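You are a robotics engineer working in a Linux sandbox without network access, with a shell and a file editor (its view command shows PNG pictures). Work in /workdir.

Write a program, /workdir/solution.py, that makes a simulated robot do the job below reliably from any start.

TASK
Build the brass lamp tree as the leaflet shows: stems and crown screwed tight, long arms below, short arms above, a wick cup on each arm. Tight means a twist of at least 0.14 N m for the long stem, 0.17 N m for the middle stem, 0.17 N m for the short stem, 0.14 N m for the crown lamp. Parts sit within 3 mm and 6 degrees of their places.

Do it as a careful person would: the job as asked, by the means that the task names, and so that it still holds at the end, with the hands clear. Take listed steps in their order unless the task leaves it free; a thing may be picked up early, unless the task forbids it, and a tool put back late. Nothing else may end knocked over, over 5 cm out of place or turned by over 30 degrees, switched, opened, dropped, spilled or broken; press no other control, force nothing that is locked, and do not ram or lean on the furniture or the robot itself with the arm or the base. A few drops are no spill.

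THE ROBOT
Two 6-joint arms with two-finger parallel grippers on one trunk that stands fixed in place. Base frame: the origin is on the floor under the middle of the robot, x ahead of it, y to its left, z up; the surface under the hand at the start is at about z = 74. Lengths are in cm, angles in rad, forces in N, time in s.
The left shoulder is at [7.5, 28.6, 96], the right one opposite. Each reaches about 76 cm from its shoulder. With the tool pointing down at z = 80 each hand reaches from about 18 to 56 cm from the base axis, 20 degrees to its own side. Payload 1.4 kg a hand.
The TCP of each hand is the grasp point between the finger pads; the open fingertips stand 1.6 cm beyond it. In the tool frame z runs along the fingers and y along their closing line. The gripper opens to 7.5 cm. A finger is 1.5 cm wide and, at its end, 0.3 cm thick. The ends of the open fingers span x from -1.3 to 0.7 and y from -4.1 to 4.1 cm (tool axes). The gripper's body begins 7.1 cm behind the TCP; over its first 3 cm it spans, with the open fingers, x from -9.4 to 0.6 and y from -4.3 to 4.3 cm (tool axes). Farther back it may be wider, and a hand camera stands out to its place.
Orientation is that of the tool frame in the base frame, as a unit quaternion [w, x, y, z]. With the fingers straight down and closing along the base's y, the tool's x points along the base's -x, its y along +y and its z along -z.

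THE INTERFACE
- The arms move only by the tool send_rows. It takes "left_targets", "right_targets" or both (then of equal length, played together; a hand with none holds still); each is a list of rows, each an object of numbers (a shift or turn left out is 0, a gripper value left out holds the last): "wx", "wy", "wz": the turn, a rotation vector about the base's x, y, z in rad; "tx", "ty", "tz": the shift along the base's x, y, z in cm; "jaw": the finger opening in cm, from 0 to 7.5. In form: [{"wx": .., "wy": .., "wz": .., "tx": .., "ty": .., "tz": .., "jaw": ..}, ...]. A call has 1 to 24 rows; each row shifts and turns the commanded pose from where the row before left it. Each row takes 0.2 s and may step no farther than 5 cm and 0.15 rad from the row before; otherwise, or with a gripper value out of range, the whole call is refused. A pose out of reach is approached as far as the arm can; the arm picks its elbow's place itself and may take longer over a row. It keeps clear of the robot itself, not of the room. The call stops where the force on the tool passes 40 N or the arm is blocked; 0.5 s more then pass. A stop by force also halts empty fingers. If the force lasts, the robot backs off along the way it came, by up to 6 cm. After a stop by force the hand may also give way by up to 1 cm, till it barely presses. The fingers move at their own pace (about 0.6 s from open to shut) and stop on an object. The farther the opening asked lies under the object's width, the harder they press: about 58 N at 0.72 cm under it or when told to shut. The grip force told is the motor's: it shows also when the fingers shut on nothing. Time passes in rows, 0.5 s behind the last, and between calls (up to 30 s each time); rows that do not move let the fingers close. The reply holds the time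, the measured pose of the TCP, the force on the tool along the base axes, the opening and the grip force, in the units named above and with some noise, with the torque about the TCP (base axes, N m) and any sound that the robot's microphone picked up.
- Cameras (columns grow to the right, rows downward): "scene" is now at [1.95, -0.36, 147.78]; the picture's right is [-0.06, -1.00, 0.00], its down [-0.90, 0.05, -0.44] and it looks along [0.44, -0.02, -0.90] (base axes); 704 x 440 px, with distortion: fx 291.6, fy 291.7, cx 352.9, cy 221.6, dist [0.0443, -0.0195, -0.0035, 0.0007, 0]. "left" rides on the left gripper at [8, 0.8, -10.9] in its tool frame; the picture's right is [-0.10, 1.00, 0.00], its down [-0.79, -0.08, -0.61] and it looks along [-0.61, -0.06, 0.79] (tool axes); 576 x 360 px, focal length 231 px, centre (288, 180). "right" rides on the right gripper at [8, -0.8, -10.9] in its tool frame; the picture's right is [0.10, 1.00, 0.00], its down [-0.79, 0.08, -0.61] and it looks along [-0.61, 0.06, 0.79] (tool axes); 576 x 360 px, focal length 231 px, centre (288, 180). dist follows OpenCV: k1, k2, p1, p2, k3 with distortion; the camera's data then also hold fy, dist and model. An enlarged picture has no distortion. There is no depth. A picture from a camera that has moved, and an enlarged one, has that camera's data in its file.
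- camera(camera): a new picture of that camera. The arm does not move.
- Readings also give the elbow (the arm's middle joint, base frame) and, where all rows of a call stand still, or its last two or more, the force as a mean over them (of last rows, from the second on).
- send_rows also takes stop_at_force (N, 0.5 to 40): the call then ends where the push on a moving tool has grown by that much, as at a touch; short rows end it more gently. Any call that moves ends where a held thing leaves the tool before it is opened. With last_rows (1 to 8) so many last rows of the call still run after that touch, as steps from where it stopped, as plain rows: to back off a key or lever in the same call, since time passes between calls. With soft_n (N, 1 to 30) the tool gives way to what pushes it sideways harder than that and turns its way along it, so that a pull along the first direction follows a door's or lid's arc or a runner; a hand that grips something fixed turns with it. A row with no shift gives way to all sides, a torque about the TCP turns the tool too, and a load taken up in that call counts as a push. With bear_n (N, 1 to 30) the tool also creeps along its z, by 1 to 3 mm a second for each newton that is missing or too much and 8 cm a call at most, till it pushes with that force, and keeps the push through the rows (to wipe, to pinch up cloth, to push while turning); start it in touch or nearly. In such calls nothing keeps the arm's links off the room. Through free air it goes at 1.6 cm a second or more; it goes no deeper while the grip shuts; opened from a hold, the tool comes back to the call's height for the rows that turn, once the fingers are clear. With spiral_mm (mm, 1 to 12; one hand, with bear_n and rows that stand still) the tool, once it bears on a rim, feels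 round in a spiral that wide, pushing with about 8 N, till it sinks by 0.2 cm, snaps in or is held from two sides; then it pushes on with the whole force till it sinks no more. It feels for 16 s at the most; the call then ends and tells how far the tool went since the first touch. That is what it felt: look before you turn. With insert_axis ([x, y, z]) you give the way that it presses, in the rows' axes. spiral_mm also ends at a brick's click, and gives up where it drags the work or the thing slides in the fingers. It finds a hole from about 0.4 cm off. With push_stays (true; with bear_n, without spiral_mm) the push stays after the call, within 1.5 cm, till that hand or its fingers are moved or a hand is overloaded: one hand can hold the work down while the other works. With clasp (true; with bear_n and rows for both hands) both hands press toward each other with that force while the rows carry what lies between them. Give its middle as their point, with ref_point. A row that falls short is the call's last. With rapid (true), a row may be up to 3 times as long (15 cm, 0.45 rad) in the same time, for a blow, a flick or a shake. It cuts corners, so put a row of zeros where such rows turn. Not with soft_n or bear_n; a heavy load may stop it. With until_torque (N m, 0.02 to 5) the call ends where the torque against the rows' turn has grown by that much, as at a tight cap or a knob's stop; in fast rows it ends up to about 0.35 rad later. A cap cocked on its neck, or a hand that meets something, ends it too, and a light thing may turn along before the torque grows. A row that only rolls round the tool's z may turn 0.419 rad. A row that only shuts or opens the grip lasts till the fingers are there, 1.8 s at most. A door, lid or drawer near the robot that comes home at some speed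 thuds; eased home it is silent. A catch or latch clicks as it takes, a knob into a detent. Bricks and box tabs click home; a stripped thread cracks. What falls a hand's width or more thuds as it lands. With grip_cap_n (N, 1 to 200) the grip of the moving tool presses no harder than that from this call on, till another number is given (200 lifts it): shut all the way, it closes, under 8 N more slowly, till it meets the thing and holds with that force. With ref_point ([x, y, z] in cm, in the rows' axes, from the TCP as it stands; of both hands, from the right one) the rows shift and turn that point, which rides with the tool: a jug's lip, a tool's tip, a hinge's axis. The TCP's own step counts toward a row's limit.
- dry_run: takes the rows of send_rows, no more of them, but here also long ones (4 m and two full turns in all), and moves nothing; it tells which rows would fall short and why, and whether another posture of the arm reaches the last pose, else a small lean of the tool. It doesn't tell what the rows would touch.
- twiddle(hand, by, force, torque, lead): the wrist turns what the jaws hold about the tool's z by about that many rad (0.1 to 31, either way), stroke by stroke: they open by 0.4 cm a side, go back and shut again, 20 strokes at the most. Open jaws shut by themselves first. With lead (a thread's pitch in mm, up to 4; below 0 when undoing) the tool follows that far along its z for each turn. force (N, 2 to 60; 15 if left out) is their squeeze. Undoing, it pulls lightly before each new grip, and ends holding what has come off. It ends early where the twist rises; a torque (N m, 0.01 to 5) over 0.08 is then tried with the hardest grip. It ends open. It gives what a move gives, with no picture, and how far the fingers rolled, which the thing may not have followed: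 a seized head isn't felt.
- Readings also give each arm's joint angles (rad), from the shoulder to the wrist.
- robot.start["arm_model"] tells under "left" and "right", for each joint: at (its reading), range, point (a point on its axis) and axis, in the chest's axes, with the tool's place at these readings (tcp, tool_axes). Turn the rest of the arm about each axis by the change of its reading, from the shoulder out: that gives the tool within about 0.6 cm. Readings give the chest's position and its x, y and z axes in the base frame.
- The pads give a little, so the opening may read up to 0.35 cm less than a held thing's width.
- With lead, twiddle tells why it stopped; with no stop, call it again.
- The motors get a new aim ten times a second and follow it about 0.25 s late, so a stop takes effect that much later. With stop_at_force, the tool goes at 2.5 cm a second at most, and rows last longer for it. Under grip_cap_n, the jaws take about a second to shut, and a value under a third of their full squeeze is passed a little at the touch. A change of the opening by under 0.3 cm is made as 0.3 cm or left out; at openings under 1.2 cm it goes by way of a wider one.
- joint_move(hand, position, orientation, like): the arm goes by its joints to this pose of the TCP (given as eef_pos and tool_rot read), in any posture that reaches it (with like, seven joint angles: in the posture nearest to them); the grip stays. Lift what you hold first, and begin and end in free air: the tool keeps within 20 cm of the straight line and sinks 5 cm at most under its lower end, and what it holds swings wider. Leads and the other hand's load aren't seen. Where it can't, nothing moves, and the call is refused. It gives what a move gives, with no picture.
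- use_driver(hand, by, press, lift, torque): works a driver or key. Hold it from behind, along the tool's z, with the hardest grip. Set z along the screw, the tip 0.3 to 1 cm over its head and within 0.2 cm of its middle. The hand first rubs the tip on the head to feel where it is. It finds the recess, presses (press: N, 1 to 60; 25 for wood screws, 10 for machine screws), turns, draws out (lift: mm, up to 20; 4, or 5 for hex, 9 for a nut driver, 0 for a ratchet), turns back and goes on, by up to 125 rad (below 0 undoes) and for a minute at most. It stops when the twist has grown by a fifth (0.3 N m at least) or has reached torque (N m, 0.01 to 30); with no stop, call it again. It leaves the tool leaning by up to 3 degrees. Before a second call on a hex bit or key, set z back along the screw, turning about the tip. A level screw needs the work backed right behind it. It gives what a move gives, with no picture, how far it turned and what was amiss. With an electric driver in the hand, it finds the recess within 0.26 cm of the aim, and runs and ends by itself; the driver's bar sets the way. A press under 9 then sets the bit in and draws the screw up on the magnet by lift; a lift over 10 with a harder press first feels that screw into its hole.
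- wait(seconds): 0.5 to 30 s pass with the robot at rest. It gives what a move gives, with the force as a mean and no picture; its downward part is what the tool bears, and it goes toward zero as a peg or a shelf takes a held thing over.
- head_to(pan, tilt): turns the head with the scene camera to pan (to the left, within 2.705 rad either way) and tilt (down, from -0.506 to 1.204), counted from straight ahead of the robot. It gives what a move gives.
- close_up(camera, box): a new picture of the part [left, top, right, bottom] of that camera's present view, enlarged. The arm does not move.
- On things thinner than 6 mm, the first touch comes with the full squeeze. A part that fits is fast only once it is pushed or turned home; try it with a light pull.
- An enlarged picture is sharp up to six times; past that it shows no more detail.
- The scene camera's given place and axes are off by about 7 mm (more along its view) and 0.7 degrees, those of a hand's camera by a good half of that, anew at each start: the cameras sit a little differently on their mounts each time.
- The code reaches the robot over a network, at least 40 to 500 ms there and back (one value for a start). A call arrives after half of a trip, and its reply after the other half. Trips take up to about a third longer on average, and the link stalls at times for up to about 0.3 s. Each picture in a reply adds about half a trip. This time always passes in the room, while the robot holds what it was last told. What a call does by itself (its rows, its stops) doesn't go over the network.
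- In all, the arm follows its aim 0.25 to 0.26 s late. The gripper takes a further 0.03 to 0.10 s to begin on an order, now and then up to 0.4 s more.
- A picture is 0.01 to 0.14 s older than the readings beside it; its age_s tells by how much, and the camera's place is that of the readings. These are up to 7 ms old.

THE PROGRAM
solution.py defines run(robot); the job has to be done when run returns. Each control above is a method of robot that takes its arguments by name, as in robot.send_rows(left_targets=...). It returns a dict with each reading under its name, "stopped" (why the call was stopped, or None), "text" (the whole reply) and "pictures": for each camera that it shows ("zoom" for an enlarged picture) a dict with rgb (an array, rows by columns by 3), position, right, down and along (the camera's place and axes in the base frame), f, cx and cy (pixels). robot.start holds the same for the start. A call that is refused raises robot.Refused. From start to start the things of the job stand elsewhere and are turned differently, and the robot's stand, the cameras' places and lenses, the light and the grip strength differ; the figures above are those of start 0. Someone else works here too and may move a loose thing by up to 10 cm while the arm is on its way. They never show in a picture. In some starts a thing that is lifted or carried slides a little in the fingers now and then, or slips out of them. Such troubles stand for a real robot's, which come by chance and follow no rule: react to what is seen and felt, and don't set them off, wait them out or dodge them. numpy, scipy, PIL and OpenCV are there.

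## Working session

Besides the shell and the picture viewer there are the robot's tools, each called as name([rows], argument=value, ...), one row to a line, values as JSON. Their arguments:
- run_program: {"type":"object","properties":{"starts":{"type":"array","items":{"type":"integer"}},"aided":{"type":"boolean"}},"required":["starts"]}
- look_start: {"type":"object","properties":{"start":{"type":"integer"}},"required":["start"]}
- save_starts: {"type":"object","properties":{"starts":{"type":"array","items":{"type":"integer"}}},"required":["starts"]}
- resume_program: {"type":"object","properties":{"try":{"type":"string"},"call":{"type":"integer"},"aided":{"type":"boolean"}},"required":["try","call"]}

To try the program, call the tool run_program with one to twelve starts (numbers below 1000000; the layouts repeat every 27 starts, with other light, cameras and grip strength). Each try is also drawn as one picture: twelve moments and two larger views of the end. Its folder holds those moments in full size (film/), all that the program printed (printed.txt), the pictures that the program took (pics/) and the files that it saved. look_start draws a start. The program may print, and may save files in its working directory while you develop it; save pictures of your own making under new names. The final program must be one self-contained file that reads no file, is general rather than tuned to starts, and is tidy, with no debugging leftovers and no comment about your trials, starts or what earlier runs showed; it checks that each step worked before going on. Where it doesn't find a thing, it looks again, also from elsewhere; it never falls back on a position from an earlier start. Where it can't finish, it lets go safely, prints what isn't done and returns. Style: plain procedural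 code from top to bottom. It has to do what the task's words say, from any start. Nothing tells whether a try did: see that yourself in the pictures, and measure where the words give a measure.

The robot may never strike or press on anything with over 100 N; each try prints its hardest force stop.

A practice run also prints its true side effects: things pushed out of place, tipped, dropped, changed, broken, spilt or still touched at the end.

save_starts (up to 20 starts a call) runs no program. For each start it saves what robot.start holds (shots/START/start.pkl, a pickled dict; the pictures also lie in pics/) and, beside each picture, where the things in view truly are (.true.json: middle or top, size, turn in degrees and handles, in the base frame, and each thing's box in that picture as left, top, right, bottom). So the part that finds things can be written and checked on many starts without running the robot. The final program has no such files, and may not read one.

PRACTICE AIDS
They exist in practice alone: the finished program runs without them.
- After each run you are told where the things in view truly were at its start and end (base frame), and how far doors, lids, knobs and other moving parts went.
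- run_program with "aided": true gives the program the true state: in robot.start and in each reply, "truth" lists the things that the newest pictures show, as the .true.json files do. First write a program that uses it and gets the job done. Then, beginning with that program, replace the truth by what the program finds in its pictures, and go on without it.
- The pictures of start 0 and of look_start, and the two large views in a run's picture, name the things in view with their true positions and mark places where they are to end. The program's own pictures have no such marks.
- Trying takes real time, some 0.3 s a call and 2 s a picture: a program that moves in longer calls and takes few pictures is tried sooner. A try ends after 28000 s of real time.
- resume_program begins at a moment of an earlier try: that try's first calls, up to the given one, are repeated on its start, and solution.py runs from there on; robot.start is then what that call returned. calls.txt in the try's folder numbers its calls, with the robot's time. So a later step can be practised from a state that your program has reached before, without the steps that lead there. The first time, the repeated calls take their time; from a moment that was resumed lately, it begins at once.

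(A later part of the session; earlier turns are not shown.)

```bash
cd /workdir && ls -R src tools exp && wc -l src/* tools/*.py exp/*.py && ls runs
```

```text
# NOTES (dev only)
Leaflet order: foot, long stem, 4-hub, middle stem, 3-hub, short stem, 4 long arms, 3 short arms, crown, 4 lower cups, 3 upper cups. From above: one short arm midway between two long arms.
Kinematics (exp/kin.py fk/ik, exact): base (6,+-30,96), r0=2, 26.4, 25.224 (-0.2402), 7.4, tcp=(4.4,0,16.63). limits: wrist pitch/yaw +-1.536, roll +-2.059.
Rows continue from the COMMANDED pose. Joint dead bands mrad [8,30,23,17,11,13], stick-slip jumps 5-10 mrad. real time ~0.75 x sim time, picture ~1 s, up to 12 starts run in parallel.
truth lists only first 16 things in view. Sizes: foot 12x4.8, stems 2.8x9.2 2.4x8.2 2.2x4.6, hubs 5.2/4.8x1.8, cup 4x2.9, crown 5.6x5.5, arms 8.6/5.8 x1.5x3.6
Survey data: runs/006_start{0,5}, runs/007_start{1..13}/log.pkl (tools/data.py load/truth/ortho). Photos: runs/008,009
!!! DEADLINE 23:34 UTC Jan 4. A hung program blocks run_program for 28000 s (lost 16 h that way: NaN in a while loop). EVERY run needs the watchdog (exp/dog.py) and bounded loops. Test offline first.
Don't view a picture in the same batch as the script that makes it unless sure it works (wastes context).
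exp:
dog.py
e1.py
e2.py
e3.py
e4.py
kin.py

src:
10_base.py
20_solids.py
30_shapes.py
40_fit.py

tools:
data.py
dev.py
plot.py
shapefit.py
truths.py
   98 src/10_base.py
  131 src/20_solids.py
   31 src/30_shapes.py
  205 src/40_fit.py
   18 tools/data.py
   28 tools/dev.py
   25 tools/plot.py
   28 tools/shapefit.py
   11 tools/truths.py
    8 exp/dog.py
   22 exp/e1.py
   16 exp/e2.py
   29 exp/e3.py
   63 exp/e4.py
  103 exp/kin.py
  816 total
003_start6
004_start6
005_start2
005_start6
006_start0
006_start5
007_start1
007_start10
007_start11
007_start12
007_start13
007_start2
007_start3
007_start4
007_start6
007_start7
007_start8
007_start9
008_start0
008_start5
008_start6
008_start7
008_start8
009_start32
009_start34
010_start5
010_start7
```

```bash
cd /workdir && cat src/*.py
```

```text
import os

os.environ.setdefault("OPENBLAS_NUM_THREADS", "1")

import cv2
import numpy as np
from scipy.interpolate import CubicSpline
from scipy.spatial.transform import Rotation

cv2.setNumThreads(1)

TABLE = 74.0
SIDE = {"left": 1, "right": -1}
OTHER = {"left": "right", "right": "left"}
UP = np.array([0.0, 0.0, 1.0])


# ---------------------------------------------------------------- poses (4 x 4, or stacks of them)

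def rot(vector):
    return cv2.Rodrigues(np.array(vector, float))[0]


def rotvec(R):
    return Rotation.from_matrix(R).as_rotvec()


def pose(R=None, at=(0, 0, 0)):
    R, at = np.eye(3) if R is None else R, np.asarray(at, float)
    T = np.zeros(np.broadcast_shapes(R.shape[:-2], at.shape[:-1]) + (4, 4))
    T[..., :3, :3], T[..., :3, 3], T[..., 3, 3] = R, at, 1
    return T


def shift(x, y, z):
    return pose(at=np.stack(np.broadcast_arrays(x, y, z), -1))


def turn(axis, angle):
    """A turn about x, y or z (axis 0, 1 or 2)."""
    i, j = (axis + 1) % 3, (axis + 2) % 3
    T = np.zeros(np.shape(angle) + (4, 4))
    T[..., axis, axis] = T[..., 3, 3] = 1
    T[..., i, i] = T[..., j, j] = np.cos(angle)
    T[..., j, i] = np.sin(angle)
    T[..., i, j] = -T[..., j, i]
    return T


def inverse(T):
    R = np.swapaxes(T[..., :3, :3], -1, -2)
    return pose(R, -(R @ T[..., :3, 3:])[..., 0])


def apply(T, points):
    if T.ndim == 2:
        return np.asarray(points) @ T[:3, :3].T + T[:3, 3]
    return np.asarray(points) @ np.swapaxes(T[..., :3, :3], -1, -2) + T[..., None, :3, 3]


def moved(T, by):
    T = T.copy()
    T[..., :3, 3] += by
    return T


def nudged(T, step):
    """T shifted by step[:3] and turned about its own origin by step[3:]."""
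    return pose(rot(step[3:]) @ T[:3, :3], T[:3, 3] + step[:3])


def difference(T, origin):
    """The step that nudges origin to T."""
    return np.r_[T[:3, 3] - origin[:3, 3], rotvec(T[:3, :3] @ origin[:3, :3].T)]


def norm(v):
    return np.sqrt(np.einsum("...i,...i", v, v))


def unit(v):
    v = np.asarray(v, float)
    return v / (norm(v)[..., None] + 1e-12)


def angle_between(a, b):
    return np.arccos(np.clip(np.sum(unit(a) * unit(b), -1), -1, 1))


def swing(a, b):
    """The least rotation that takes direction a to direction b."""
    return rot(unit(np.cross(a, b)) * angle_between(a, b))


def wrap(angle, period=2 * np.pi):
    return (angle + period / 2) % period - period / 2


# ---------------------------------------------------------------- solids: outlines, edges and distances

def outline_normals(outline):
    """Side vectors and outward normals of a closed outline."""
    sides = np.roll(outline, -1, 0) - outline
    sense = np.sign(np.sum(outline[:, 0] * sides[:, 1] - outline[:, 1] * sides[:, 0]))
    return sides, unit(sense * np.c_[sides[:, 1], -sides[:, 0]])


def fractions(length, spacing):
    count = max(1, int(round(length / spacing)))
    return (np.arange(count) + 0.5) / count


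def edge_rows(points, tangent, normal_a, normal_b):
    return np.hstack(np.broadcast_arrays(points, tangent, normal_a, normal_b))


def lathe(profile, at=(0, 0, 0), spacing=0.14):
    """A turned solid; its profile (radius, height) runs from the axis round to the axis."""
    profile = np.array(profile, float)
    sides, normals = outline_normals(profile)
    edges, flanks = [], []
    for i, (r, z) in enumerate(profile):
        if r > 0:
            a = 2 * np.pi * fractions(2 * np.pi * r, spacing * max(1, r / 2))
            out = np.c_[np.cos(a), np.sin(a), 0 * a]
            faces = [n[0] * out + n[1] * UP for n in (normals[i - 1], normals[i])]
            edges.append(edge_rows(r * out + z * UP + at, np.cross(UP, out), *faces))
        if abs(normals[i, 0]) > 0.05 and r + sides[i, 0] / 2 > 0:
            flanks += [np.r_[profile[i] + f * sides[i], normals[i]] for f in fractions(norm(sides[i]), spacing)]
    radius = profile[:, 0].max()
    return {"outline": profile, "at": np.array(at, float), "edges": np.vstack(edges), "flanks": np.array(flanks),
            "box": np.array([[-radius, -radius, profile[:, 1].min()], [radius, radius, profile[:, 1].max()]]) + at}


def plate(outline, y_from, y_to, spacing=0.14):
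    """A flat solid with the outline (x, z) between two values of y."""
    outline = np.array(outline, float)
    corners, sides, normals = (np.insert(a, 1, 0, 1) for a in (outline, *outline_normals(outline)))
    across = np.array([0.0, 1.0, 0.0])
    edges = []
    for i, corner in enumerate(corners):
        along = corner + fractions(norm(sides[i]), spacing)[:, None] * sides[i]
        edges.append(edge_rows(along + y_from * across, unit(sides[i]), normals[i], -across))
        edges.append(edge_rows(along + y_to * across, unit(sides[i]), normals[i], across))
        ys = y_from + (y_to - y_from) * fractions(y_to - y_from, spacing)
        edges.append(edge_rows(corner + ys[:, None] * across, across, normals[i - 1], normals[i]))
    return {"outline": outline, "edges": np.vstack(edges),
            "box": np.array([corners.min(0) + y_from * across, corners.max(0) + y_to * across])}


def block(xs, ys, zs, spacing=0.5):
    return plate([(xs[0], zs[0]), (xs[1], zs[0]), (xs[1], zs[1]), (xs[0], zs[1])], *ys, spacing)


def distance_table(solid):
    """Signed distances round a solid's outline, with the table's corner and cell size."""
    if "table" not in solid:
        outline = solid["outline"]
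        cell = max(0.02, np.ptp(outline, axis=0).max() / 400)
        corner = outline.min(0) - 0.8
        inside = np.zeros(((np.ptp(outline, axis=0) + 1.6) / cell).astype(int)[::-1], np.uint8)
        for mirror in ((1, 1), (-1, 1)) if "at" in solid else ((1, 1),):
            cv2.fillPoly(inside, [np.round((outline * mirror - corner) / cell * 16).astype(np.int32)], 1, shift=4)
        depth, gap = (cv2.distanceTransform(m, cv2.DIST_L2, 0) for m in (inside, 1 - inside))
        solid["table"] = ((gap - np.maximum(depth - 1, 0)) * np.float32(cell), corner, cell)
    return solid["table"]


def solid_distance(solid, points):
    table, corner, cell = distance_table(solid)
    x, y, z = points[..., 0], points[..., 1], points[..., 2]
    if "at" in solid:
        x, z = np.sqrt((x - solid["at"][0]) ** 2 + (y - solid["at"][1]) ** 2), z - solid["at"][2]
    u, v = (x - corner[0]) / cell + 0.5, (z - corner[1]) / cell + 0.5
    column, line = np.clip(u, 0, table.shape[1] - 1), np.clip(v, 0, table.shape[0] - 1)
    d = table[line.astype(int), column.astype(int)] + 0.9 * cell * np.sqrt((u - column) ** 2 + (v - line) ** 2)
    if "at" in solid:
        return d
    beside = np.maximum(solid["box"][0, 1] - y, y - solid["box"][1, 1])
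    return np.where((d > 0) & (beside > 0), np.sqrt(d * d + beside * beside), np.maximum(d, beside))


def make_shape(solids, marks=()):
    """A rigid thing of several solids; marks are further edges on its faces."""
    boxes = np.array([s["box"] for s in solids])
    box = np.array([boxes[:, 0].min(0), boxes[:, 1].max(0)])
    return {"solids": solids, "edges": np.vstack([s["edges"] for s in solids] + list(marks)),
            "box": box, "middle": box.mean(0), "radius": norm(box[1] - box[0]) / 2}


def shape_distance(shape, points):
    return np.min([solid_distance(s, points) for s in shape["solids"]], 0)


def contour(shape, eye):
    """Points on the edges that face the eye, their tangents, and outward normals (zero on creases)."""
    points, tangents, a, b = np.split(shape["edges"], 4, 1)
    sight = unit(eye - points)
    face_a, face_b = np.sum(a * sight, 1), np.sum(b * sight, 1)
    rim = face_a * face_b <= 0
    keep = rim | (np.sum(a * b, 1) < 0.55) & (np.minimum(face_a, face_b) > 0.08)
    found = [(points[keep], tangents[keep], ((a + b) * rim[:, None])[keep])]
    for solid in shape["solids"]:
        if "at" in solid:
            e = eye - solid["at"]
            r, z, nr, nz = solid["flanks"].T
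            cosine = (r - nz * (e[2] - z) / nr) / (norm(e[:2]) + 1e-9)
            r, z, nr, nz, cosine = (c[abs(cosine) < 1, None] for c in (r, z, nr, nz, cosine))
            for sense in (1, -1):
                angle = np.arctan2(e[1], e[0]) + sense * np.arccos(cosine)
                out = np.hstack([np.cos(angle), np.sin(angle), 0 * angle])
                found.append((r * out + z * UP + solid["at"], nr * UP - nz * out, nr * out + nz * UP))
    return [np.vstack(column) for column in zip(*found)]


def hidden_by(shape, points, eye, margin):
    """Which points the shape, grown by margin, hides from the eye (all in its own frame)."""
    hidden = np.zeros(len(points), bool)
    sight = eye - points + 1e-9
    for solid in shape["solids"]:
        a, b = (solid["box"][0] - margin - points) / sight, (solid["box"][1] + margin - points) / sight
        enter, leave = np.maximum(np.minimum(a, b).max(1), 0), np.minimum(np.maximum(a, b).min(1), 1)
        i = np.flatnonzero((enter < leave) & ~hidden)
        if len(i):
            steps = enter[i, None] + (leave - enter)[i, None] * np.linspace(0.02, 0.98, 20) ** 1.3
            hidden[i] = solid_distance(solid, points[i, None] + steps[..., None] * sight[i, None]).min(1) < margin
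    return hidden


# ---------------------------------------------------------------- the kit and the hands, in cm

def turned(*profile):
    return make_shape([lathe([(0, profile[0][1]), *profile, (0, profile[-1][1])])])


def hub_shape(radius, slots, slot_radius, length=0.52, width=0.28, bore=0.41):
    """A disc with a bore and with slots that run right through it."""
    rectangle = np.array([(-length, -width), (length, -width), (length, width), (-length, width)]) + [slot_radius, 0]
    marks = []
    for k in range(slots):
        for z, face in ((0, -UP), (1.8, UP)):
            corners = apply(turn(2, 2 * np.pi * k / slots), np.insert(rectangle, 2, z, 1))
            for corner, side in zip(corners, np.roll(corners, -1, 0) - corners):
                marks.append(edge_rows(corner + fractions(norm(side), 0.12)[:, None] * side, unit(side), face, face))
    return make_shape([lathe([(bore, 0), (radius, 0), (radius, 1.8), (bore, 1.8)])], marks)


def arm_shape(reach, under, over, half=0.25, tab=0.48, deep=1.7, disc=0.9, pin=0.29, top=1.85):
    """A flat S with a tab that points down under the origin, and a pin that points up at x = reach."""
    def curve(points):
        run = np.r_[0, np.cumsum(norm(np.diff(points, axis=0)))]
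        return CubicSpline(run, points)(np.linspace(0, run[-1], int(reach * 4)))

    root = [(-tab, 0.9), (-tab, 0.17 - deep), (0.12 - tab, -deep), (tab - 0.12, -deep), (tab, 0.17 - deep), (tab, 0),
            (under[0][0], 0)]
    holder = [(0, disc - 0.45), (0.42, disc - 0.45), (0.75, disc - 0.22), (0.75, disc), (pin, disc), (pin, top - 0.1),
              (pin - 0.1, top), (0, top)]
    return make_shape([plate([*root, *curve(under), *curve(over)], -half, half), lathe(holder, (reach, 0, 0), 0.1)])


# ---------------------------------------------------------------- fitting shapes to the edges in pictures
# A frame is a dict with its pose "T" in its "parent" frame (or the room) and perhaps a "shape".
# A view is a picture with its pinhole figures and the frame of its camera.

def placed(frame):
    return frame["T"] if frame.get("parent") is None else placed(frame["parent"]) @ frame["T"]


def lineage(frame):
    return [] if frame is None else [frame] + lineage(frame.get("parent"))


def middle(frame):
    return apply(placed(frame), frame["shape"]["middle"])


def make_view(picture, camera):
    return {"rgb": picture["rgb"], "f": picture["f"], "centre": np.array([picture["cx"], picture["cy"]]) - 0.5,
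            "camera": camera, "levels": {}}


def project(view, points):
    """Pixels and depths of points of the room."""
    local = apply(inverse(placed(view["camera"])), points)
    depth = np.maximum(local[..., 2], 0.1)
    return view["f"] * local[..., :2] / depth[..., None] + view["centre"], depth


def in_picture(view, pixels, border=2):
    return np.all((pixels > border) & (pixels < np.array(view["rgb"].shape[1::-1]) - 1 - border), -1)


def hidden_from(eye, points, frames, margin=0.08):
    hidden = np.zeros(len(points), bool)
    if not len(points):
        return hidden
    centre = points.mean(0)
    reach, sight = norm(points - centre).max(), unit(eye - centre)
    for frame in frames:
        offset = middle(frame) - centre
        if norm(offset - sight * max(offset @ sight, 0)) < reach + frame["shape"]["radius"]:
            back = inverse(placed(frame))
            hidden[~hidden] = hidden_by(frame["shape"], apply(back, points[~hidden]), apply(back, eye), margin)
    return hidden


def visible_edges(view, frame, others, most=420):
    """The contour of a frame's shape, as far as the view shows it."""
    T, eye = placed(frame), placed(view["camera"])[:3, 3]
    local_eye = apply(inverse(T), eye)
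    points, tangents, outward = contour(frame["shape"], local_eye)
    room = apply(T, points)
    across_sight = norm(np.cross(tangents, unit(local_eye - points))) > 0.3
    keep = np.flatnonzero(in_picture(view, project(view, room)[0]) & across_sight)
    keep = keep[::1 + len(keep) // (2 * most)]
    keep = keep[~hidden_by(frame["shape"], points[keep], local_eye, -0.025)]
    keep = keep[~hidden_from(eye, room[keep], [o for o in others if o is not frame])]
    return points[keep], tangents[keep], outward[keep]


def edge_geometry(view, frame, edges):
    """Room points, pixels and picture normals of edges, and how a shift in the room moves them."""
    T, camera = placed(frame), placed(view["camera"])
    relative = inverse(camera) @ T
    local = apply(relative, edges[0])
    plane = np.cross(local, edges[1] @ relative[:3, :3].T)
    plane[np.sum(plane * (edges[2] @ relative[:3, :3].T), 1) < 0] *= -1
    plane /= norm(plane[:, :2])[:, None] + 1e-12
    scale = view["f"] / np.maximum(local[:, 2:], 0.1)
    return apply(T, edges[0]), scale * local[:, :2] + view["centre"], plane[:, :2], scale * plane @ camera[:3, :3].T


def colours_at(view, pixels, step):
    """Colours at pixels (rows by columns by 2), from a copy of the picture as coarse as step."""
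    level = int(np.clip(np.log2(max(step, 1)) + 0.4, 0, 4))
    levels = view["levels"]
    for k in range(level + 1):
        if k not in levels:
            levels[k] = cv2.pyrDown(levels[k - 1]) if k else cv2.GaussianBlur(view["rgb"], (0, 0), 0.6)
    where = (pixels / 2 ** level).astype(np.float32)
    return cv2.remap(levels[level], where, None, cv2.INTER_LINEAR, borderMode=cv2.BORDER_REPLICATE).astype(np.float32)


def yellowness(rgb):
    """About 0.7 on brass, 0.35 on wood and 0 on the table, the leaflet and the robot."""
    warm = (rgb[..., 0] + rgb[..., 1]) / 2
    return (warm - rgb[..., 2]) / (warm + 6)


def contrast(a, b):
    change = a - b
    grey = (change[..., 0] + change[..., 1] + change[..., 2]) / 3
    brightness = (a[..., 1] + b[..., 1]) / 2
    return np.sqrt((grey ** 2 + 1.5 * norm(change - grey[..., None]) ** 2) * 100 / (brightness + 20))


def edge_strength(inner, outer, along, is_rim):
    """0 to 1: how much two colours look like the two sides of an edge; a rim is yellower within."""
    strength = np.maximum(contrast(inner, outer) - 0.8 * along - 1.5, 0)
    fall = np.clip((yellowness(inner) - yellowness(outer)) / 0.15, -1, 1)
    return strength / (strength + 10) * (0.65 + 0.35 * fall * is_rim)


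def edge_candidates(view, pixels, normals, is_rim, spread):
    """Offsets along each normal at which the picture has an edge, and those edges' strengths."""
    step = max(1.0, spread / 2.5)
    offsets = np.arange(-9, 10) * step
    line = pixels[:, None] + offsets[:, None] * normals[:, None]
    sideways = (normals[:, ::-1] * [step, -step])[:, None]
    one, two = colours_at(view, line + sideways, step), colours_at(view, line - sideways, step)
    colour = (one + two + colours_at(view, line, step)) / 3
    slope = norm(colour[:, 2:] - colour[:, :-2])
    before, here, after = slope[:, :-2], slope[:, 1:-1], slope[:, 2:]
    strength = edge_strength(colour[:, 1:-3], colour[:, 3:-1], contrast(one, two)[:, 2:-2], is_rim[:, None])
    strength *= (here >= before) & (here > after)
    fine = np.clip(0.5 * (after - before) / np.maximum(2 * here - before - after, 1e-6), -0.5, 0.5)
    best = np.argsort(-strength, 1)[:, :4]
    return np.take_along_axis(offsets[2:-2] + fine * step, best, 1), np.take_along_axis(strength, best, 1)


def belief(frame, shift_sigma, turn_sigma):
    """A frame set free for fitting, with how far it may lie from its present pose (parent's axes)."""
    return frame, frame["T"].copy(), np.diag(1 / np.r_[np.ones(3) * shift_sigma, np.ones(3) * turn_sigma] ** 2)


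def fit(pairs, beliefs, others=(), spreads=(0.2, 0.1, 0.05, 0.02)):
    """Moves the freed frames until the shapes lie on the pictures' edges.

    pairs are (view, frame); spreads are the search widths in cm, pass by pass. Returns for each pair the
    share of its visible contour that met an edge and the number of its points, and the poses' covariance.
    """
    index = {id(frame): 6 * k for k, (frame, _, _) in enumerate(beliefs)}
    size = 6 * len(beliefs)
    for spread in spreads:
        terms = []
        for k, (view, frame) in enumerate(pairs):
            edges = visible_edges(view, frame, others)
            if len(edges[0]) >= 6:
                _, pixels, normals, gain = edge_geometry(view, frame, edges)
                width = max(0.8, spread * np.median(norm(gain)))
                found = edge_candidates(view, pixels, normals, norm(edges[2]) > 0, width)
                terms.append((k, edges, pixels, width, *found))
        shares, counts = np.zeros(len(pairs)), np.zeros(len(pairs))
        for narrowing in (1.0, 0.8, 0.6):
            hessian, gradient = np.zeros((size, size)), np.zeros(size)
            for frame, expected, information in beliefs:
                part = slice(index[id(frame)], index[id(frame)] + 6)
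                hessian[part, part] += information
                gradient[part] += information @ difference(expected, frame["T"])
            for k, edges, first_pixels, width, offsets, strengths in terms:
                view, frame = pairs[k]
                points, pixels, normals, gain = edge_geometry(view, frame, edges)
                errors = offsets - np.sum((pixels - first_pixels) * normals, 1)[:, None]
                odds = strengths ** 2 * np.exp(-0.5 * (errors / max(width * narrowing, 0.7)) ** 2)
                total = odds.sum(1)
                trust = total / (total + 0.03)
                shares[k], counts[k] = trust.mean(), len(trust)
                error = (odds * errors).sum(1) / (total + 1e-9)
                weight = trust / max(width * 0.7, 1.0) ** 2 / max(1, len(trust) / 120)
                blocks, columns = [], []
                moving, watching = lineage(frame), lineage(view["camera"])
                for sign, chain, shared in ((1, moving, watching), (-1, watching, moving)):
                    for link in chain:
                        if id(link) in index and not any(link is s for s in shared):
                            axes = np.eye(3) if link.get("parent") is None else placed(link["parent"])[:3, :3]
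                            lever = np.cross(points - placed(link)[:3, 3], gain)
                            blocks += [sign * gain @ axes, sign * lever @ axes]
                            columns += range(index[id(link)], index[id(link)] + 6)
                if blocks:
                    J = np.hstack(blocks)
                    hessian[np.ix_(columns, columns)] += J.T @ (J * weight[:, None])
                    gradient[columns] += J.T @ (weight * error)
            step = np.linalg.solve(hessian, gradient)
            for frame, _, _ in beliefs:
                frame["T"] = nudged(frame["T"], step[index[id(frame)]:][:6])
    return shares, counts, np.linalg.inv(hessian)


def likely_shifts(view, frames, others, reach, count=2):
    """Shifts in the room, across the line of sight and within reach, that bring the frames onto edges."""
    found = [(frame, visible_edges(view, frame, others, 150)) for frame in frames]
    if sum(len(edges[0]) for _, edges in found) < 12:
        return [np.zeros(3)]
    points, pixels, normals, _ = (np.vstack(c) for c in zip(*[edge_geometry(view, f, e) for f, e in found]))
    is_rim = np.concatenate([norm(edges[2]) > 0 for _, edges in found])
    scale = view["f"] / np.median(project(view, points)[1])
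    step = max(1.0, scale * max(0.07, reach / 22))
    span = int(reach * scale / step) + 1
    corner = pixels.min(0) - (span + 2) * step
    cells = np.round((pixels - corner) / step).astype(int)
    grid = corner + step * np.dstack(np.meshgrid(*(np.arange(n + span + 3) for n in cells.max(0))))
    sector = np.round(np.arctan2(normals[:, 1], normals[:, 0]) / (np.pi / 6)).astype(int) % 12
    around = [colours_at(view, grid + step * np.array([np.cos(a), np.sin(a)]), step) for a in np.arange(12) * np.pi / 6]
    score = np.zeros((2 * span + 1, 2 * span + 1), np.float32)
    for k in np.unique(sector):
        along = contrast(around[(k + 3) % 12], around[k - 3])
        both = edge_strength(around[k - 6], around[k], along, np.array([0, 1], np.float32)[:, None, None])
        for (u, v), rim in zip(cells[sector == k], is_rim[sector == k]):
            score += both[int(rim), v - span:v + span + 1, u - span:u + span + 1]
    score = cv2.GaussianBlur(score, (0, 0), 0.7)
    peaks = np.argwhere((score == cv2.dilate(score, np.ones((5, 5)))) & (score >= 0.75 * score.max()))
    peaks = sorted(peaks, key=lambda p: -score[p[0], p[1]])[:count]
    return [placed(view["camera"])[:3, :2] @ (p[::-1] - span) * step / scale for p in peaks]
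```

```bash
cd /workdir && cat exp/kin.py exp/dog.py tools/dev.py tools/data.py tools/plot.py; cat /tmp/a.py
```

```text
import numpy as np, json, pickle, time
import cv2
from scipy.spatial.transform import Rotation
np.set_printoptions(precision=3,suppress=True,linewidth=200)
SIDE={'left':1,'right':-1}
def rot(v): return Rotation.from_rotvec(np.asarray(v,float)).as_matrix()
def rotvec(R): return Rotation.from_matrix(R).as_rotvec()
def rx(a): return rot([a,0,0])
def ry(a): return rot([0,a,0])
def rz(a): return rot([0,0,a])
def pose(R=None,p=(0,0,0)):
    T=np.eye(4)
    if R is not None: T[:3,:3]=R
    T[:3,3]=p
    return T
def fk(hand,q):
    az,a,b,c,yaw,roll=q
    r=2+26.4*np.sin(a)+25.224*np.sin(a+b-0.2402)+7.4*np.sin(a+b+c)
    z=96+26.4*np.cos(a)+25.224*np.cos(a+b-0.2402)+7.4*np.cos(a+b+c)
    R=rz(az)@ry(a+b+c)@rx(-yaw)@rz(roll)
    return pose(R,np.array([6+r*np.cos(az),30*SIDE[hand]+r*np.sin(az),z])+R@[4.4,0,16.63])
def ik(hand,T):
    R=T[:3,:3];W=T[:3,3]-R@[4.4,0,16.63]-[6,30*SIDE[hand],96]
    az=np.arctan2(W[1],W[0]);M=rz(-az)@R
    yaw=np.arcsin(M[1,2]);pit=np.arctan2(M[0,2],M[2,2])%(2*np.pi);roll=np.arctan2(M[1,0],M[1,1])
    r=np.hypot(W[0],W[1])-2-7.4*np.sin(pit);z=W[2]-7.4*np.cos(pit)
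    e=np.arccos((r*r+z*z-26.4**2-25.224**2)/(2*26.4*25.224))
    a=np.arctan2(r,z)-np.arctan2(25.224*np.sin(e),26.4+25.224*np.cos(e))
    return np.array([az,a,e+0.2402,pit-a-e-0.2402,yaw,roll])
def rq(r,h):
    j=r[h+'_joint angles'];s=SIDE[h]
    return np.array([-s*j[0],j[1],j[3],j[4],s*(j[5]-np.pi/2),-s*j[6]])
def rT(r,h):
    w,x,y,z=r[h+'_tool_rot']
    return pose(Rotation.from_quat([x,y,z,w]).as_matrix(),r[h+'_eef_pos'])
CMD={}
def row(A,B,jaw=None):
    w=rotvec(B[:3,:3]@A[:3,:3].T);t=B[:3,3]-A[:3,3]
    d=dict(wx=float(w[0]),wy=float(w[1]),wz=float(w[2]),tx=float(t[0]),ty=float(t[1]),tz=float(t[2]))
    if jaw is not None: d['jaw']=float(jaw)
    return d
def follow(robot,h,Ts,jaw=None,**k):
    for i in range(0,len(Ts),24):
        rows=[]
        for T in Ts[i:i+24]:
            rows.append(row(CMD[h],T,jaw));CMD[h]=T
        r=robot.send_rows(**{h+'_targets':rows},**k)
        if r['stopped']: print('STOP',r['stopped']);break
    return r
def jmove(robot,h,q1,jaw=None):
    q0=ik(h,CMD[h]);n=1
    assert np.isfinite(q0+q1).all()
    while n<100:
        Ts=[fk(h,q0+(q1-q0)*i/n) for i in range(n+1)]
        if all(np.linalg.norm(b[:3,3]-a[:3,3])<4.5 and np.linalg.norm(rotvec(b[:3,:3]@a[:3,:3].T))<0.14 for a,b in zip(Ts,Ts[1:])): break
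        n+=1
    return follow(robot,h,Ts[1:],jaw)
def lmove(robot,h,T,jaw=None,step=2.5,**k):
    A=CMD[h];w=rotvec(T[:3,:3]@A[:3,:3].T);t=T[:3,3]-A[:3,3]
    n=int(max(np.linalg.norm(t)/step,np.linalg.norm(w)/0.12))+1
    return follow(robot,h,[pose(rot(w*i/n)@A[:3,:3],A[:3,3]+t*i/n) for i in range(1,n+1)],jaw,**k)
def begin(robot):
    for h in SIDE: CMD[h]=rT(robot.start,h)
def park(robot,h):
    return jmove(robot,h,np.array([SIDE[h]*1.5,0.0,1.55,1.3,0,0]))
def jac(h,q):
    T=fk(h,q);J=np.zeros((6,6))
    for i in range(6):
        d=np.zeros(6);d[i]=1e-5;B=fk(h,q+d)
        J[:3,i]=(B[:3,3]-T[:3,3])/1e-5;J[3:,i]=rotvec(B[:3,:3]@T[:3,:3].T)/1e-5
    return J
def fuse(r,h):
    q=rq(r,h);T=rT(r,h);A=fk(h,q);J=jac(h,q)
    e=np.r_[T[:3,3]-A[:3,3],rotvec(T[:3,:3]@A[:3,:3].T),np.zeros(6)]
    w=np.r_[[1/0.007]*3,[1/0.0007]*3,[1/0.0004]*6]
    return q+np.linalg.lstsq(np.vstack([J,np.eye(6)])*w[:,None],e*w,rcond=None)[0]
def both(robot,Q,**k):
    a={}
    for h,qs in Q.items():
        rows=[]
        for q in qs:
            T=fk(h,q);rows.append(row(CMD[h],T));CMD[h]=T
        a[h+'_targets']=rows
    return robot.send_rows(**a,**k)
def jboth(robot,Q1):
    Q0={h:ik(h,CMD[h]) for h in Q1};n=1
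    def ok(h):
        Ts=[fk(h,Q0[h]+(Q1[h]-Q0[h])*i/n) for i in range(n+1)]
        return all(np.linalg.norm(b[:3,3]-a[:3,3])<4.5 and np.linalg.norm(rotvec(b[:3,:3]@a[:3,:3].T))<0.14 for a,b in zip(Ts,Ts[1:]))
    while n<100 and not all(ok(h) for h in Q1): n+=1
    for k in range(0,n,24):
        r=both(robot,{h:[Q0[h]+(Q1[h]-Q0[h])*i/n for i in range(k+1,min(k+24,n)+1)] for h in Q1})
        if r['stopped']: print(r['stopped'])
    return r
LOG=[]
def shot(robot,tag,cam,box=None):
    r=robot.camera(camera=cam) if box is None else robot.close_up(camera=cam,box=[float(b) for b in box])
    p=dict(r['pictures'][cam if box is None else 'zoom'])
    p.update(tag=tag,cam=cam,box=box,read={k:v for k,v in r.items() if k not in('pictures','text')},cmd={h:CMD[h].copy() for h in CMD})
    LOG.append(p);return p
def dump():
    for p in LOG: p['rgb']=cv2.imencode('.png',p['rgb'])[1]
    pickle.dump(LOG,open('log.pkl','wb'))
import signal, faulthandler
class TimeUp(BaseException): pass
def watchdog(seconds):
    def ring(*a): raise TimeUp()
    try: faulthandler.dump_traceback_later(seconds+90,exit=True,file=open('hang.txt','w'))
    except Exception as e: print('no faulthandler',e)
    try: signal.signal(signal.SIGALRM,ring);signal.alarm(seconds)
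    except Exception as e: print('no alarm',e)
import glob,sys,os
sys.path.insert(0,'/workdir/tools')
for _f in sorted(glob.glob('/workdir/src/[0-9]*.py')): exec(compile(open(_f).read(),_f,'exec'))
from data import *
from plot import grid,plot
import time
np.set_printoptions(precision=3,suppress=True,linewidth=200)
def camT(p):
    u,_,v=np.linalg.svd(np.c_[p['right'],p['down'],p['along']]);return pose(u@v,p['position'])
def overlay(view,frames,others=(),k=1,crop=False,text=None):
    im=cv2.resize(view['rgb'][...,::-1],None,fx=k,fy=k,interpolation=cv2.INTER_CUBIC);allp=[]
    for f in frames:
        e=visible_edges(view,f,others)
        if not len(e[0]): continue
        px=(edge_geometry(view,f,e)[1]+.5)*k-.5;allp.append(px)
        for p,o in zip(px,e[2]): cv2.circle(im,tuple(np.round(p*16).astype(int)),10,(0,0,255) if o.any() else (255,0,0),-1,cv2.LINE_AA,4)
    if crop and allp:
        a=np.vstack(allp);lo=np.maximum(a.min(0)-crop,0).astype(int);hi=(a.max(0)+crop).astype(int);im=im[lo[1]:hi[1],lo[0]:hi[0]].copy()
    if text: cv2.putText(im,text,(3,12),0,.42,(255,255,255))
    return im
def photos():
    return {p['tag']:p for s in ('010_start5','008_start6','010_start7','008_start8','008_start0') for p in load('/workdir/runs/'+s)}
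def rectify(view,T,xs,zs,res=0.0125,y=0):
    X,Z=np.meshgrid(np.arange(xs[0],xs[1],res),np.arange(zs[1],zs[0],-res))
    px=project(view,apply(T,np.dstack([X,X*0+y,Z])))[0].astype('f4');im=cv2.remap(view['rgb'][...,::-1].copy(),px,None,cv2.INTER_CUBIC);o=im.copy()
    for x in np.arange(np.ceil(xs[0]),xs[1]): u=int(round((x-xs[0])/res));cv2.line(o,(u,0),(u,9999),(255,255,255));cv2.putText(im,'%d'%x,(u+2,12),0,.4,(0,0,255))
    for z in np.arange(np.ceil(zs[0]),zs[1]): v=int(round((zs[1]-z)/res));cv2.line(o,(0,v),(9999,v),(255,255,255));cv2.putText(im,'%d'%z,(2,v-2),0,.4,(0,0,255))
    return cv2.addWeighted(im,.7,o,.3,0)
import pickle,glob,cv2,numpy as np
def load(d):
    L=pickle.load(open(d+'/log.pkl','rb'))
    for p in L: p['rgb']=cv2.imdecode(p['rgb'],1)
    return L
def truth(L):
    o={}
    for p in L:
        for t in p['read'].get('truth') or []: o[(t['name'],tuple(np.round(t.get('centre',t.get('top')),0)))]=t
    return [o[k] for k in sorted(o)]
def ortho(tiles,res=0.08,z=75,x0=85,x1=16,y0=56,y1=-66):
    X,Y=np.meshgrid(np.arange(x0,x1,-res),np.arange(y0,y1,-res),indexing='ij');out=np.zeros(X.shape+(3,),np.uint8)
    for p in tiles:
        P=np.dstack([X,Y,X*0+z])-p['position'];d=P@p['along']
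        u=(p['f']*(P@p['right'])/d+p['cx']).astype('f4');v=(p['f']*(P@p['down'])/d+p['cy']).astype('f4')
        H,W=p['rgb'].shape[:2];m=(u>0)&(u<W-1)&(v>0)&(v<H-1)
        out[m]=cv2.remap(p['rgb'],u,v,1)[m]
    return out
import numpy as np,cv2
COL=[(0,0,220),(0,150,0),(220,0,0),(0,150,200),(160,0,160),(120,120,0),(0,0,0)]
def plot(series,title='',size=(450,300),lines=True):
    W,H=size;im=np.full((H,W,3),255,np.uint8)
    X=np.concatenate([s[0] for s in series]);Y=np.concatenate([s[1] for s in series])
    x0,x1,y0,y1=X.min(),X.max()+1e-9,Y.min(),Y.max()+1e-9
    f=lambda x,y:(int(40+(x-x0)/(x1-x0)*(W-50)),int(H-20-(y-y0)/(y1-y0)*(H-40)))
    def ticks(a,b):
        s=10**np.floor(np.log10((b-a)/2));s*=[m for m in (0.5,1,2,5,10) if (b-a)/(s*m)<=10][0]
        return np.arange(np.ceil(a/s),np.floor(b/s)+1)*s
    for x in ticks(x0,x1): cv2.line(im,f(x,y0),f(x,y1),(220,220,220));cv2.putText(im,'%g'%round(x,6),(f(x,y0)[0]-8,H-6),0,0.35,(0,0,0))
    for y in ticks(y0,y1): cv2.line(im,f(x0,y),f(x1,y),(220,220,220));cv2.putText(im,'%g'%round(y,6),(2,f(x0,y)[1]+4),0,0.35,(0,0,0))
    for k,(x,y) in enumerate(series):
        p=[f(a,b) for a,b in zip(x,y)]
        for q in p: cv2.circle(im,q,2,COL[k%7],-1)
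        if lines: cv2.polylines(im,[np.array(p)],False,COL[k%7])
    cv2.putText(im,title,(45,13),0,0.45,(0,0,0))
    return im
def grid(ims,n,path=None):
    H=max(i.shape[0] for i in ims);W=max(i.shape[1] for i in ims)
    ims=[cv2.copyMakeBorder(i,0,H-i.shape[0],0,W-i.shape[1],0) for i in ims]
    ims=ims+[np.zeros_like(ims[0])]*(-len(ims)%n)
    g=np.vstack([np.hstack(ims[i:i+n]) for i in range(0,len(ims),n)])
    if path: cv2.imwrite(path,g)
    return g
exec(open('/workdir/tools/shapefit.py').read())
P=photos();ims=[]
def init(tag,sh,c,Rs):
    v=make_view(P[tag],{'T':camT(P[tag])});best=[]
    for R in Rs:
        f={'shape':sh,'T':moved(R,np.array(c)-apply(R,sh['middle']))}
        f['T']=moved(f['T'],likely_shifts(v,[f],[],2.5)[0])
        s,n,_=fit([(v,f)],[belief(f,.7,[.05,.05,.2])],spreads=(.3,.2,.15,.1,.07));best.append((s[0],f))
    return v,max(best,key=lambda b:b[0])[1]
up=[np.eye(4)];Y=np.arange(0,6.28,.3)
lie=lambda t:[turn(2,y)@turn(1,np.radians(t)) for y in Y]
def prof(p,fix,views,ties=()):
    p=np.array(p,float).ravel()
    def full(t):
        t=t.copy()
        for i in range(2,len(t)):
            if p[i]==p[i-2]: t[i]=t[i-2]
        return t.reshape(-1,2)
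    b=lambda t:turned(*full(t));obs=[init(t,b(p),c,R) for t,c,R in views]
    th=shapefit(b,p,obs,[i for i in range(len(p)) if p[i] in fix or p[i]==0])
    print(views[0][0],[tuple(map(float,q)) for q in full(th).round(2)]);ims.extend(overlay(v,[f],crop=15) for v,f in obs)
prof([(1.1,0),(1.1,.4),(.9,.7),(.91,1.7),(1.35,2.6),(1.4,3.4),(1.33,4.1),(.8,5.65),(1.1,6.1),(1.1,6.6),(.38,6.6),(.38,9.1),(.3,9.2)],[9.2],[('long',[31.1,22.3,75.3],lie(96))])
prof([(1.1,0),(1.1,.4),(.9,.7),(.91,1.5),(1.15,2.25),(1.2,2.9),(1.14,3.5),(.8,4.65),(1.1,5.1),(1.1,5.6),(.38,5.6),(.38,8.1),(.3,8.2)],[8.2],[('mid',[45.7,14.7,75.2],lie(93))])
prof([(1.1,0),(1.1,.4),(.9,.7),(.95,1.3),(1.02,2.3),(.8,2.85),(1.1,3.3),(1.1,3.8),(.38,3.8),(.38,4.5),(.3,4.6)],[4.6],[('short',[46.4,28,75.1],lie(88))])
prof([(1.1,0),(1.1,.25),(.8,.55),(.8,1.2),(1.4,1.3),(2.0,2.4),(1.88,2.4),(1.4,1.5),(.55,1.5),(.55,1.9),(.15,2.4),(.05,2.9)],[2.0],[('cups',[53.7,-50,75.4],up),('cupt',[36.8,-33.7,75.4],up)])
prof([(1.1,0),(1.1,.5),(.95,1.2),(2.2,1.7),(2.8,2.7),(2.64,2.7),(2.1,1.9),(.4,1.8),(.4,3.3),(.72,3.75),(.2,4.5),(.36,4.8),(.02,5.5)],[2.8],[('crowns_w',[53.5,43,76.7],up),('crowns',[53.5,43,76.7],up),('crownt',[33.2,7.4,76.7],up)])
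prof([(6,0),(6,.5),(5.4,1.1),(4.6,1.5),(1.2,3.3),(1.2,4),(.38,4),(.38,4.7),(.3,4.8)],[6],[('foots',[57.5,-5,76.4],up),('foott',[57.5,-5,76.4],up)])
for r,n,views in ((2.6,4,[('hub4',[42.8,24.7,74.9]),('hub4s',[42.8,24.7,74.9])]),(2.4,3,[('hub3',[55.5,23.1,74.9]),('hub3t',[37.1,13.2,74.9])])):
    b=lambda t:hub_shape(r,n,*t);p=[1.65,.5,.28,.41];obs=[init(t,b(p),c,[turn(2,y) for y in np.arange(0,2.1,.15)]) for t,c in views]
    print(n,shapefit(b,p,obs));ims.extend(overlay(v,[f],crop=15) for v,f in obs[:1])
flat=[turn(2,y)@turn(0,s*np.pi/2)@turn(2,s*.08) for y in Y for s in (1,-1)]
for L,un,ov,views in ((7.4,[(0.75,0.49),(1.27,0.71),(1.92,0.79),(2.84,0.48),(3.92,-0.3),(4.82,-0.91),(5.64,-1.15),(6.56,-1.04),(7.38,-0.5),(7.85,0.13)],[(7.83,0.45),(7.04,0.45),(6.45,-0.09),(5.57,-0.26),(4.51,0.19),(3.43,1.06),(2.51,1.55),(1.75,1.68),(0.79,1.48),(-0.08,0.9)],[('larm',[56.6,-44.5,74.5],flat),('larmu',[45.9,-14.8,75.4],lie(6))]),
  (4.6,[(0.75,0.56),(0.94,0.75),(1.2,0.84),(1.6,0.68),(2.23,0.1),(2.96,-0.54),(3.71,-0.76),(4.36,-0.59),(5.0,0.13)],[(4.98,.45),(4.27,0.45),(3.99,0.17),(3.69,0.07),(3.21,0.33),(2.52,0.99),(1.81,1.55),(1.15,1.68),(0.47,1.41),(-0.06,0.9)],[('sarm',[56.2,-46.6,74.5],flat),('sarmu',[44.8,-40.6,75.2],lie(15))])):
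    ov=ov[1:];p=np.r_[np.ravel(un+ov),.25,.48,1.7,.9,.29,1.85];k=len(un)
    b=lambda t:arm_shape(L,t[:-6].reshape(-1,2)[:k],t[:-6].reshape(-1,2)[k:],*t[-6:])
    obs=[init(t,b(p),c,R) for t,c,R in views];th=shapefit(b,p,obs,sig=.05)
    q=[tuple(map(float,q)) for q in th[:-6].reshape(-1,2).round(2)];print(L,q[:k],q[k:],th[-6:]);ims.extend(overlay(v,[f],crop=15) for v,f in obs)
rows=[[]]
for i in ims:
    if sum(j.shape[1] for j in rows[-1])+i.shape[1]>1600: rows.append([])
    rows[-1].append(cv2.copyMakeBorder(i,0,360-i.shape[0],0,0,0))
grid([np.hstack(r) for r in rows],1,'/workdir/pics/m.png')
```

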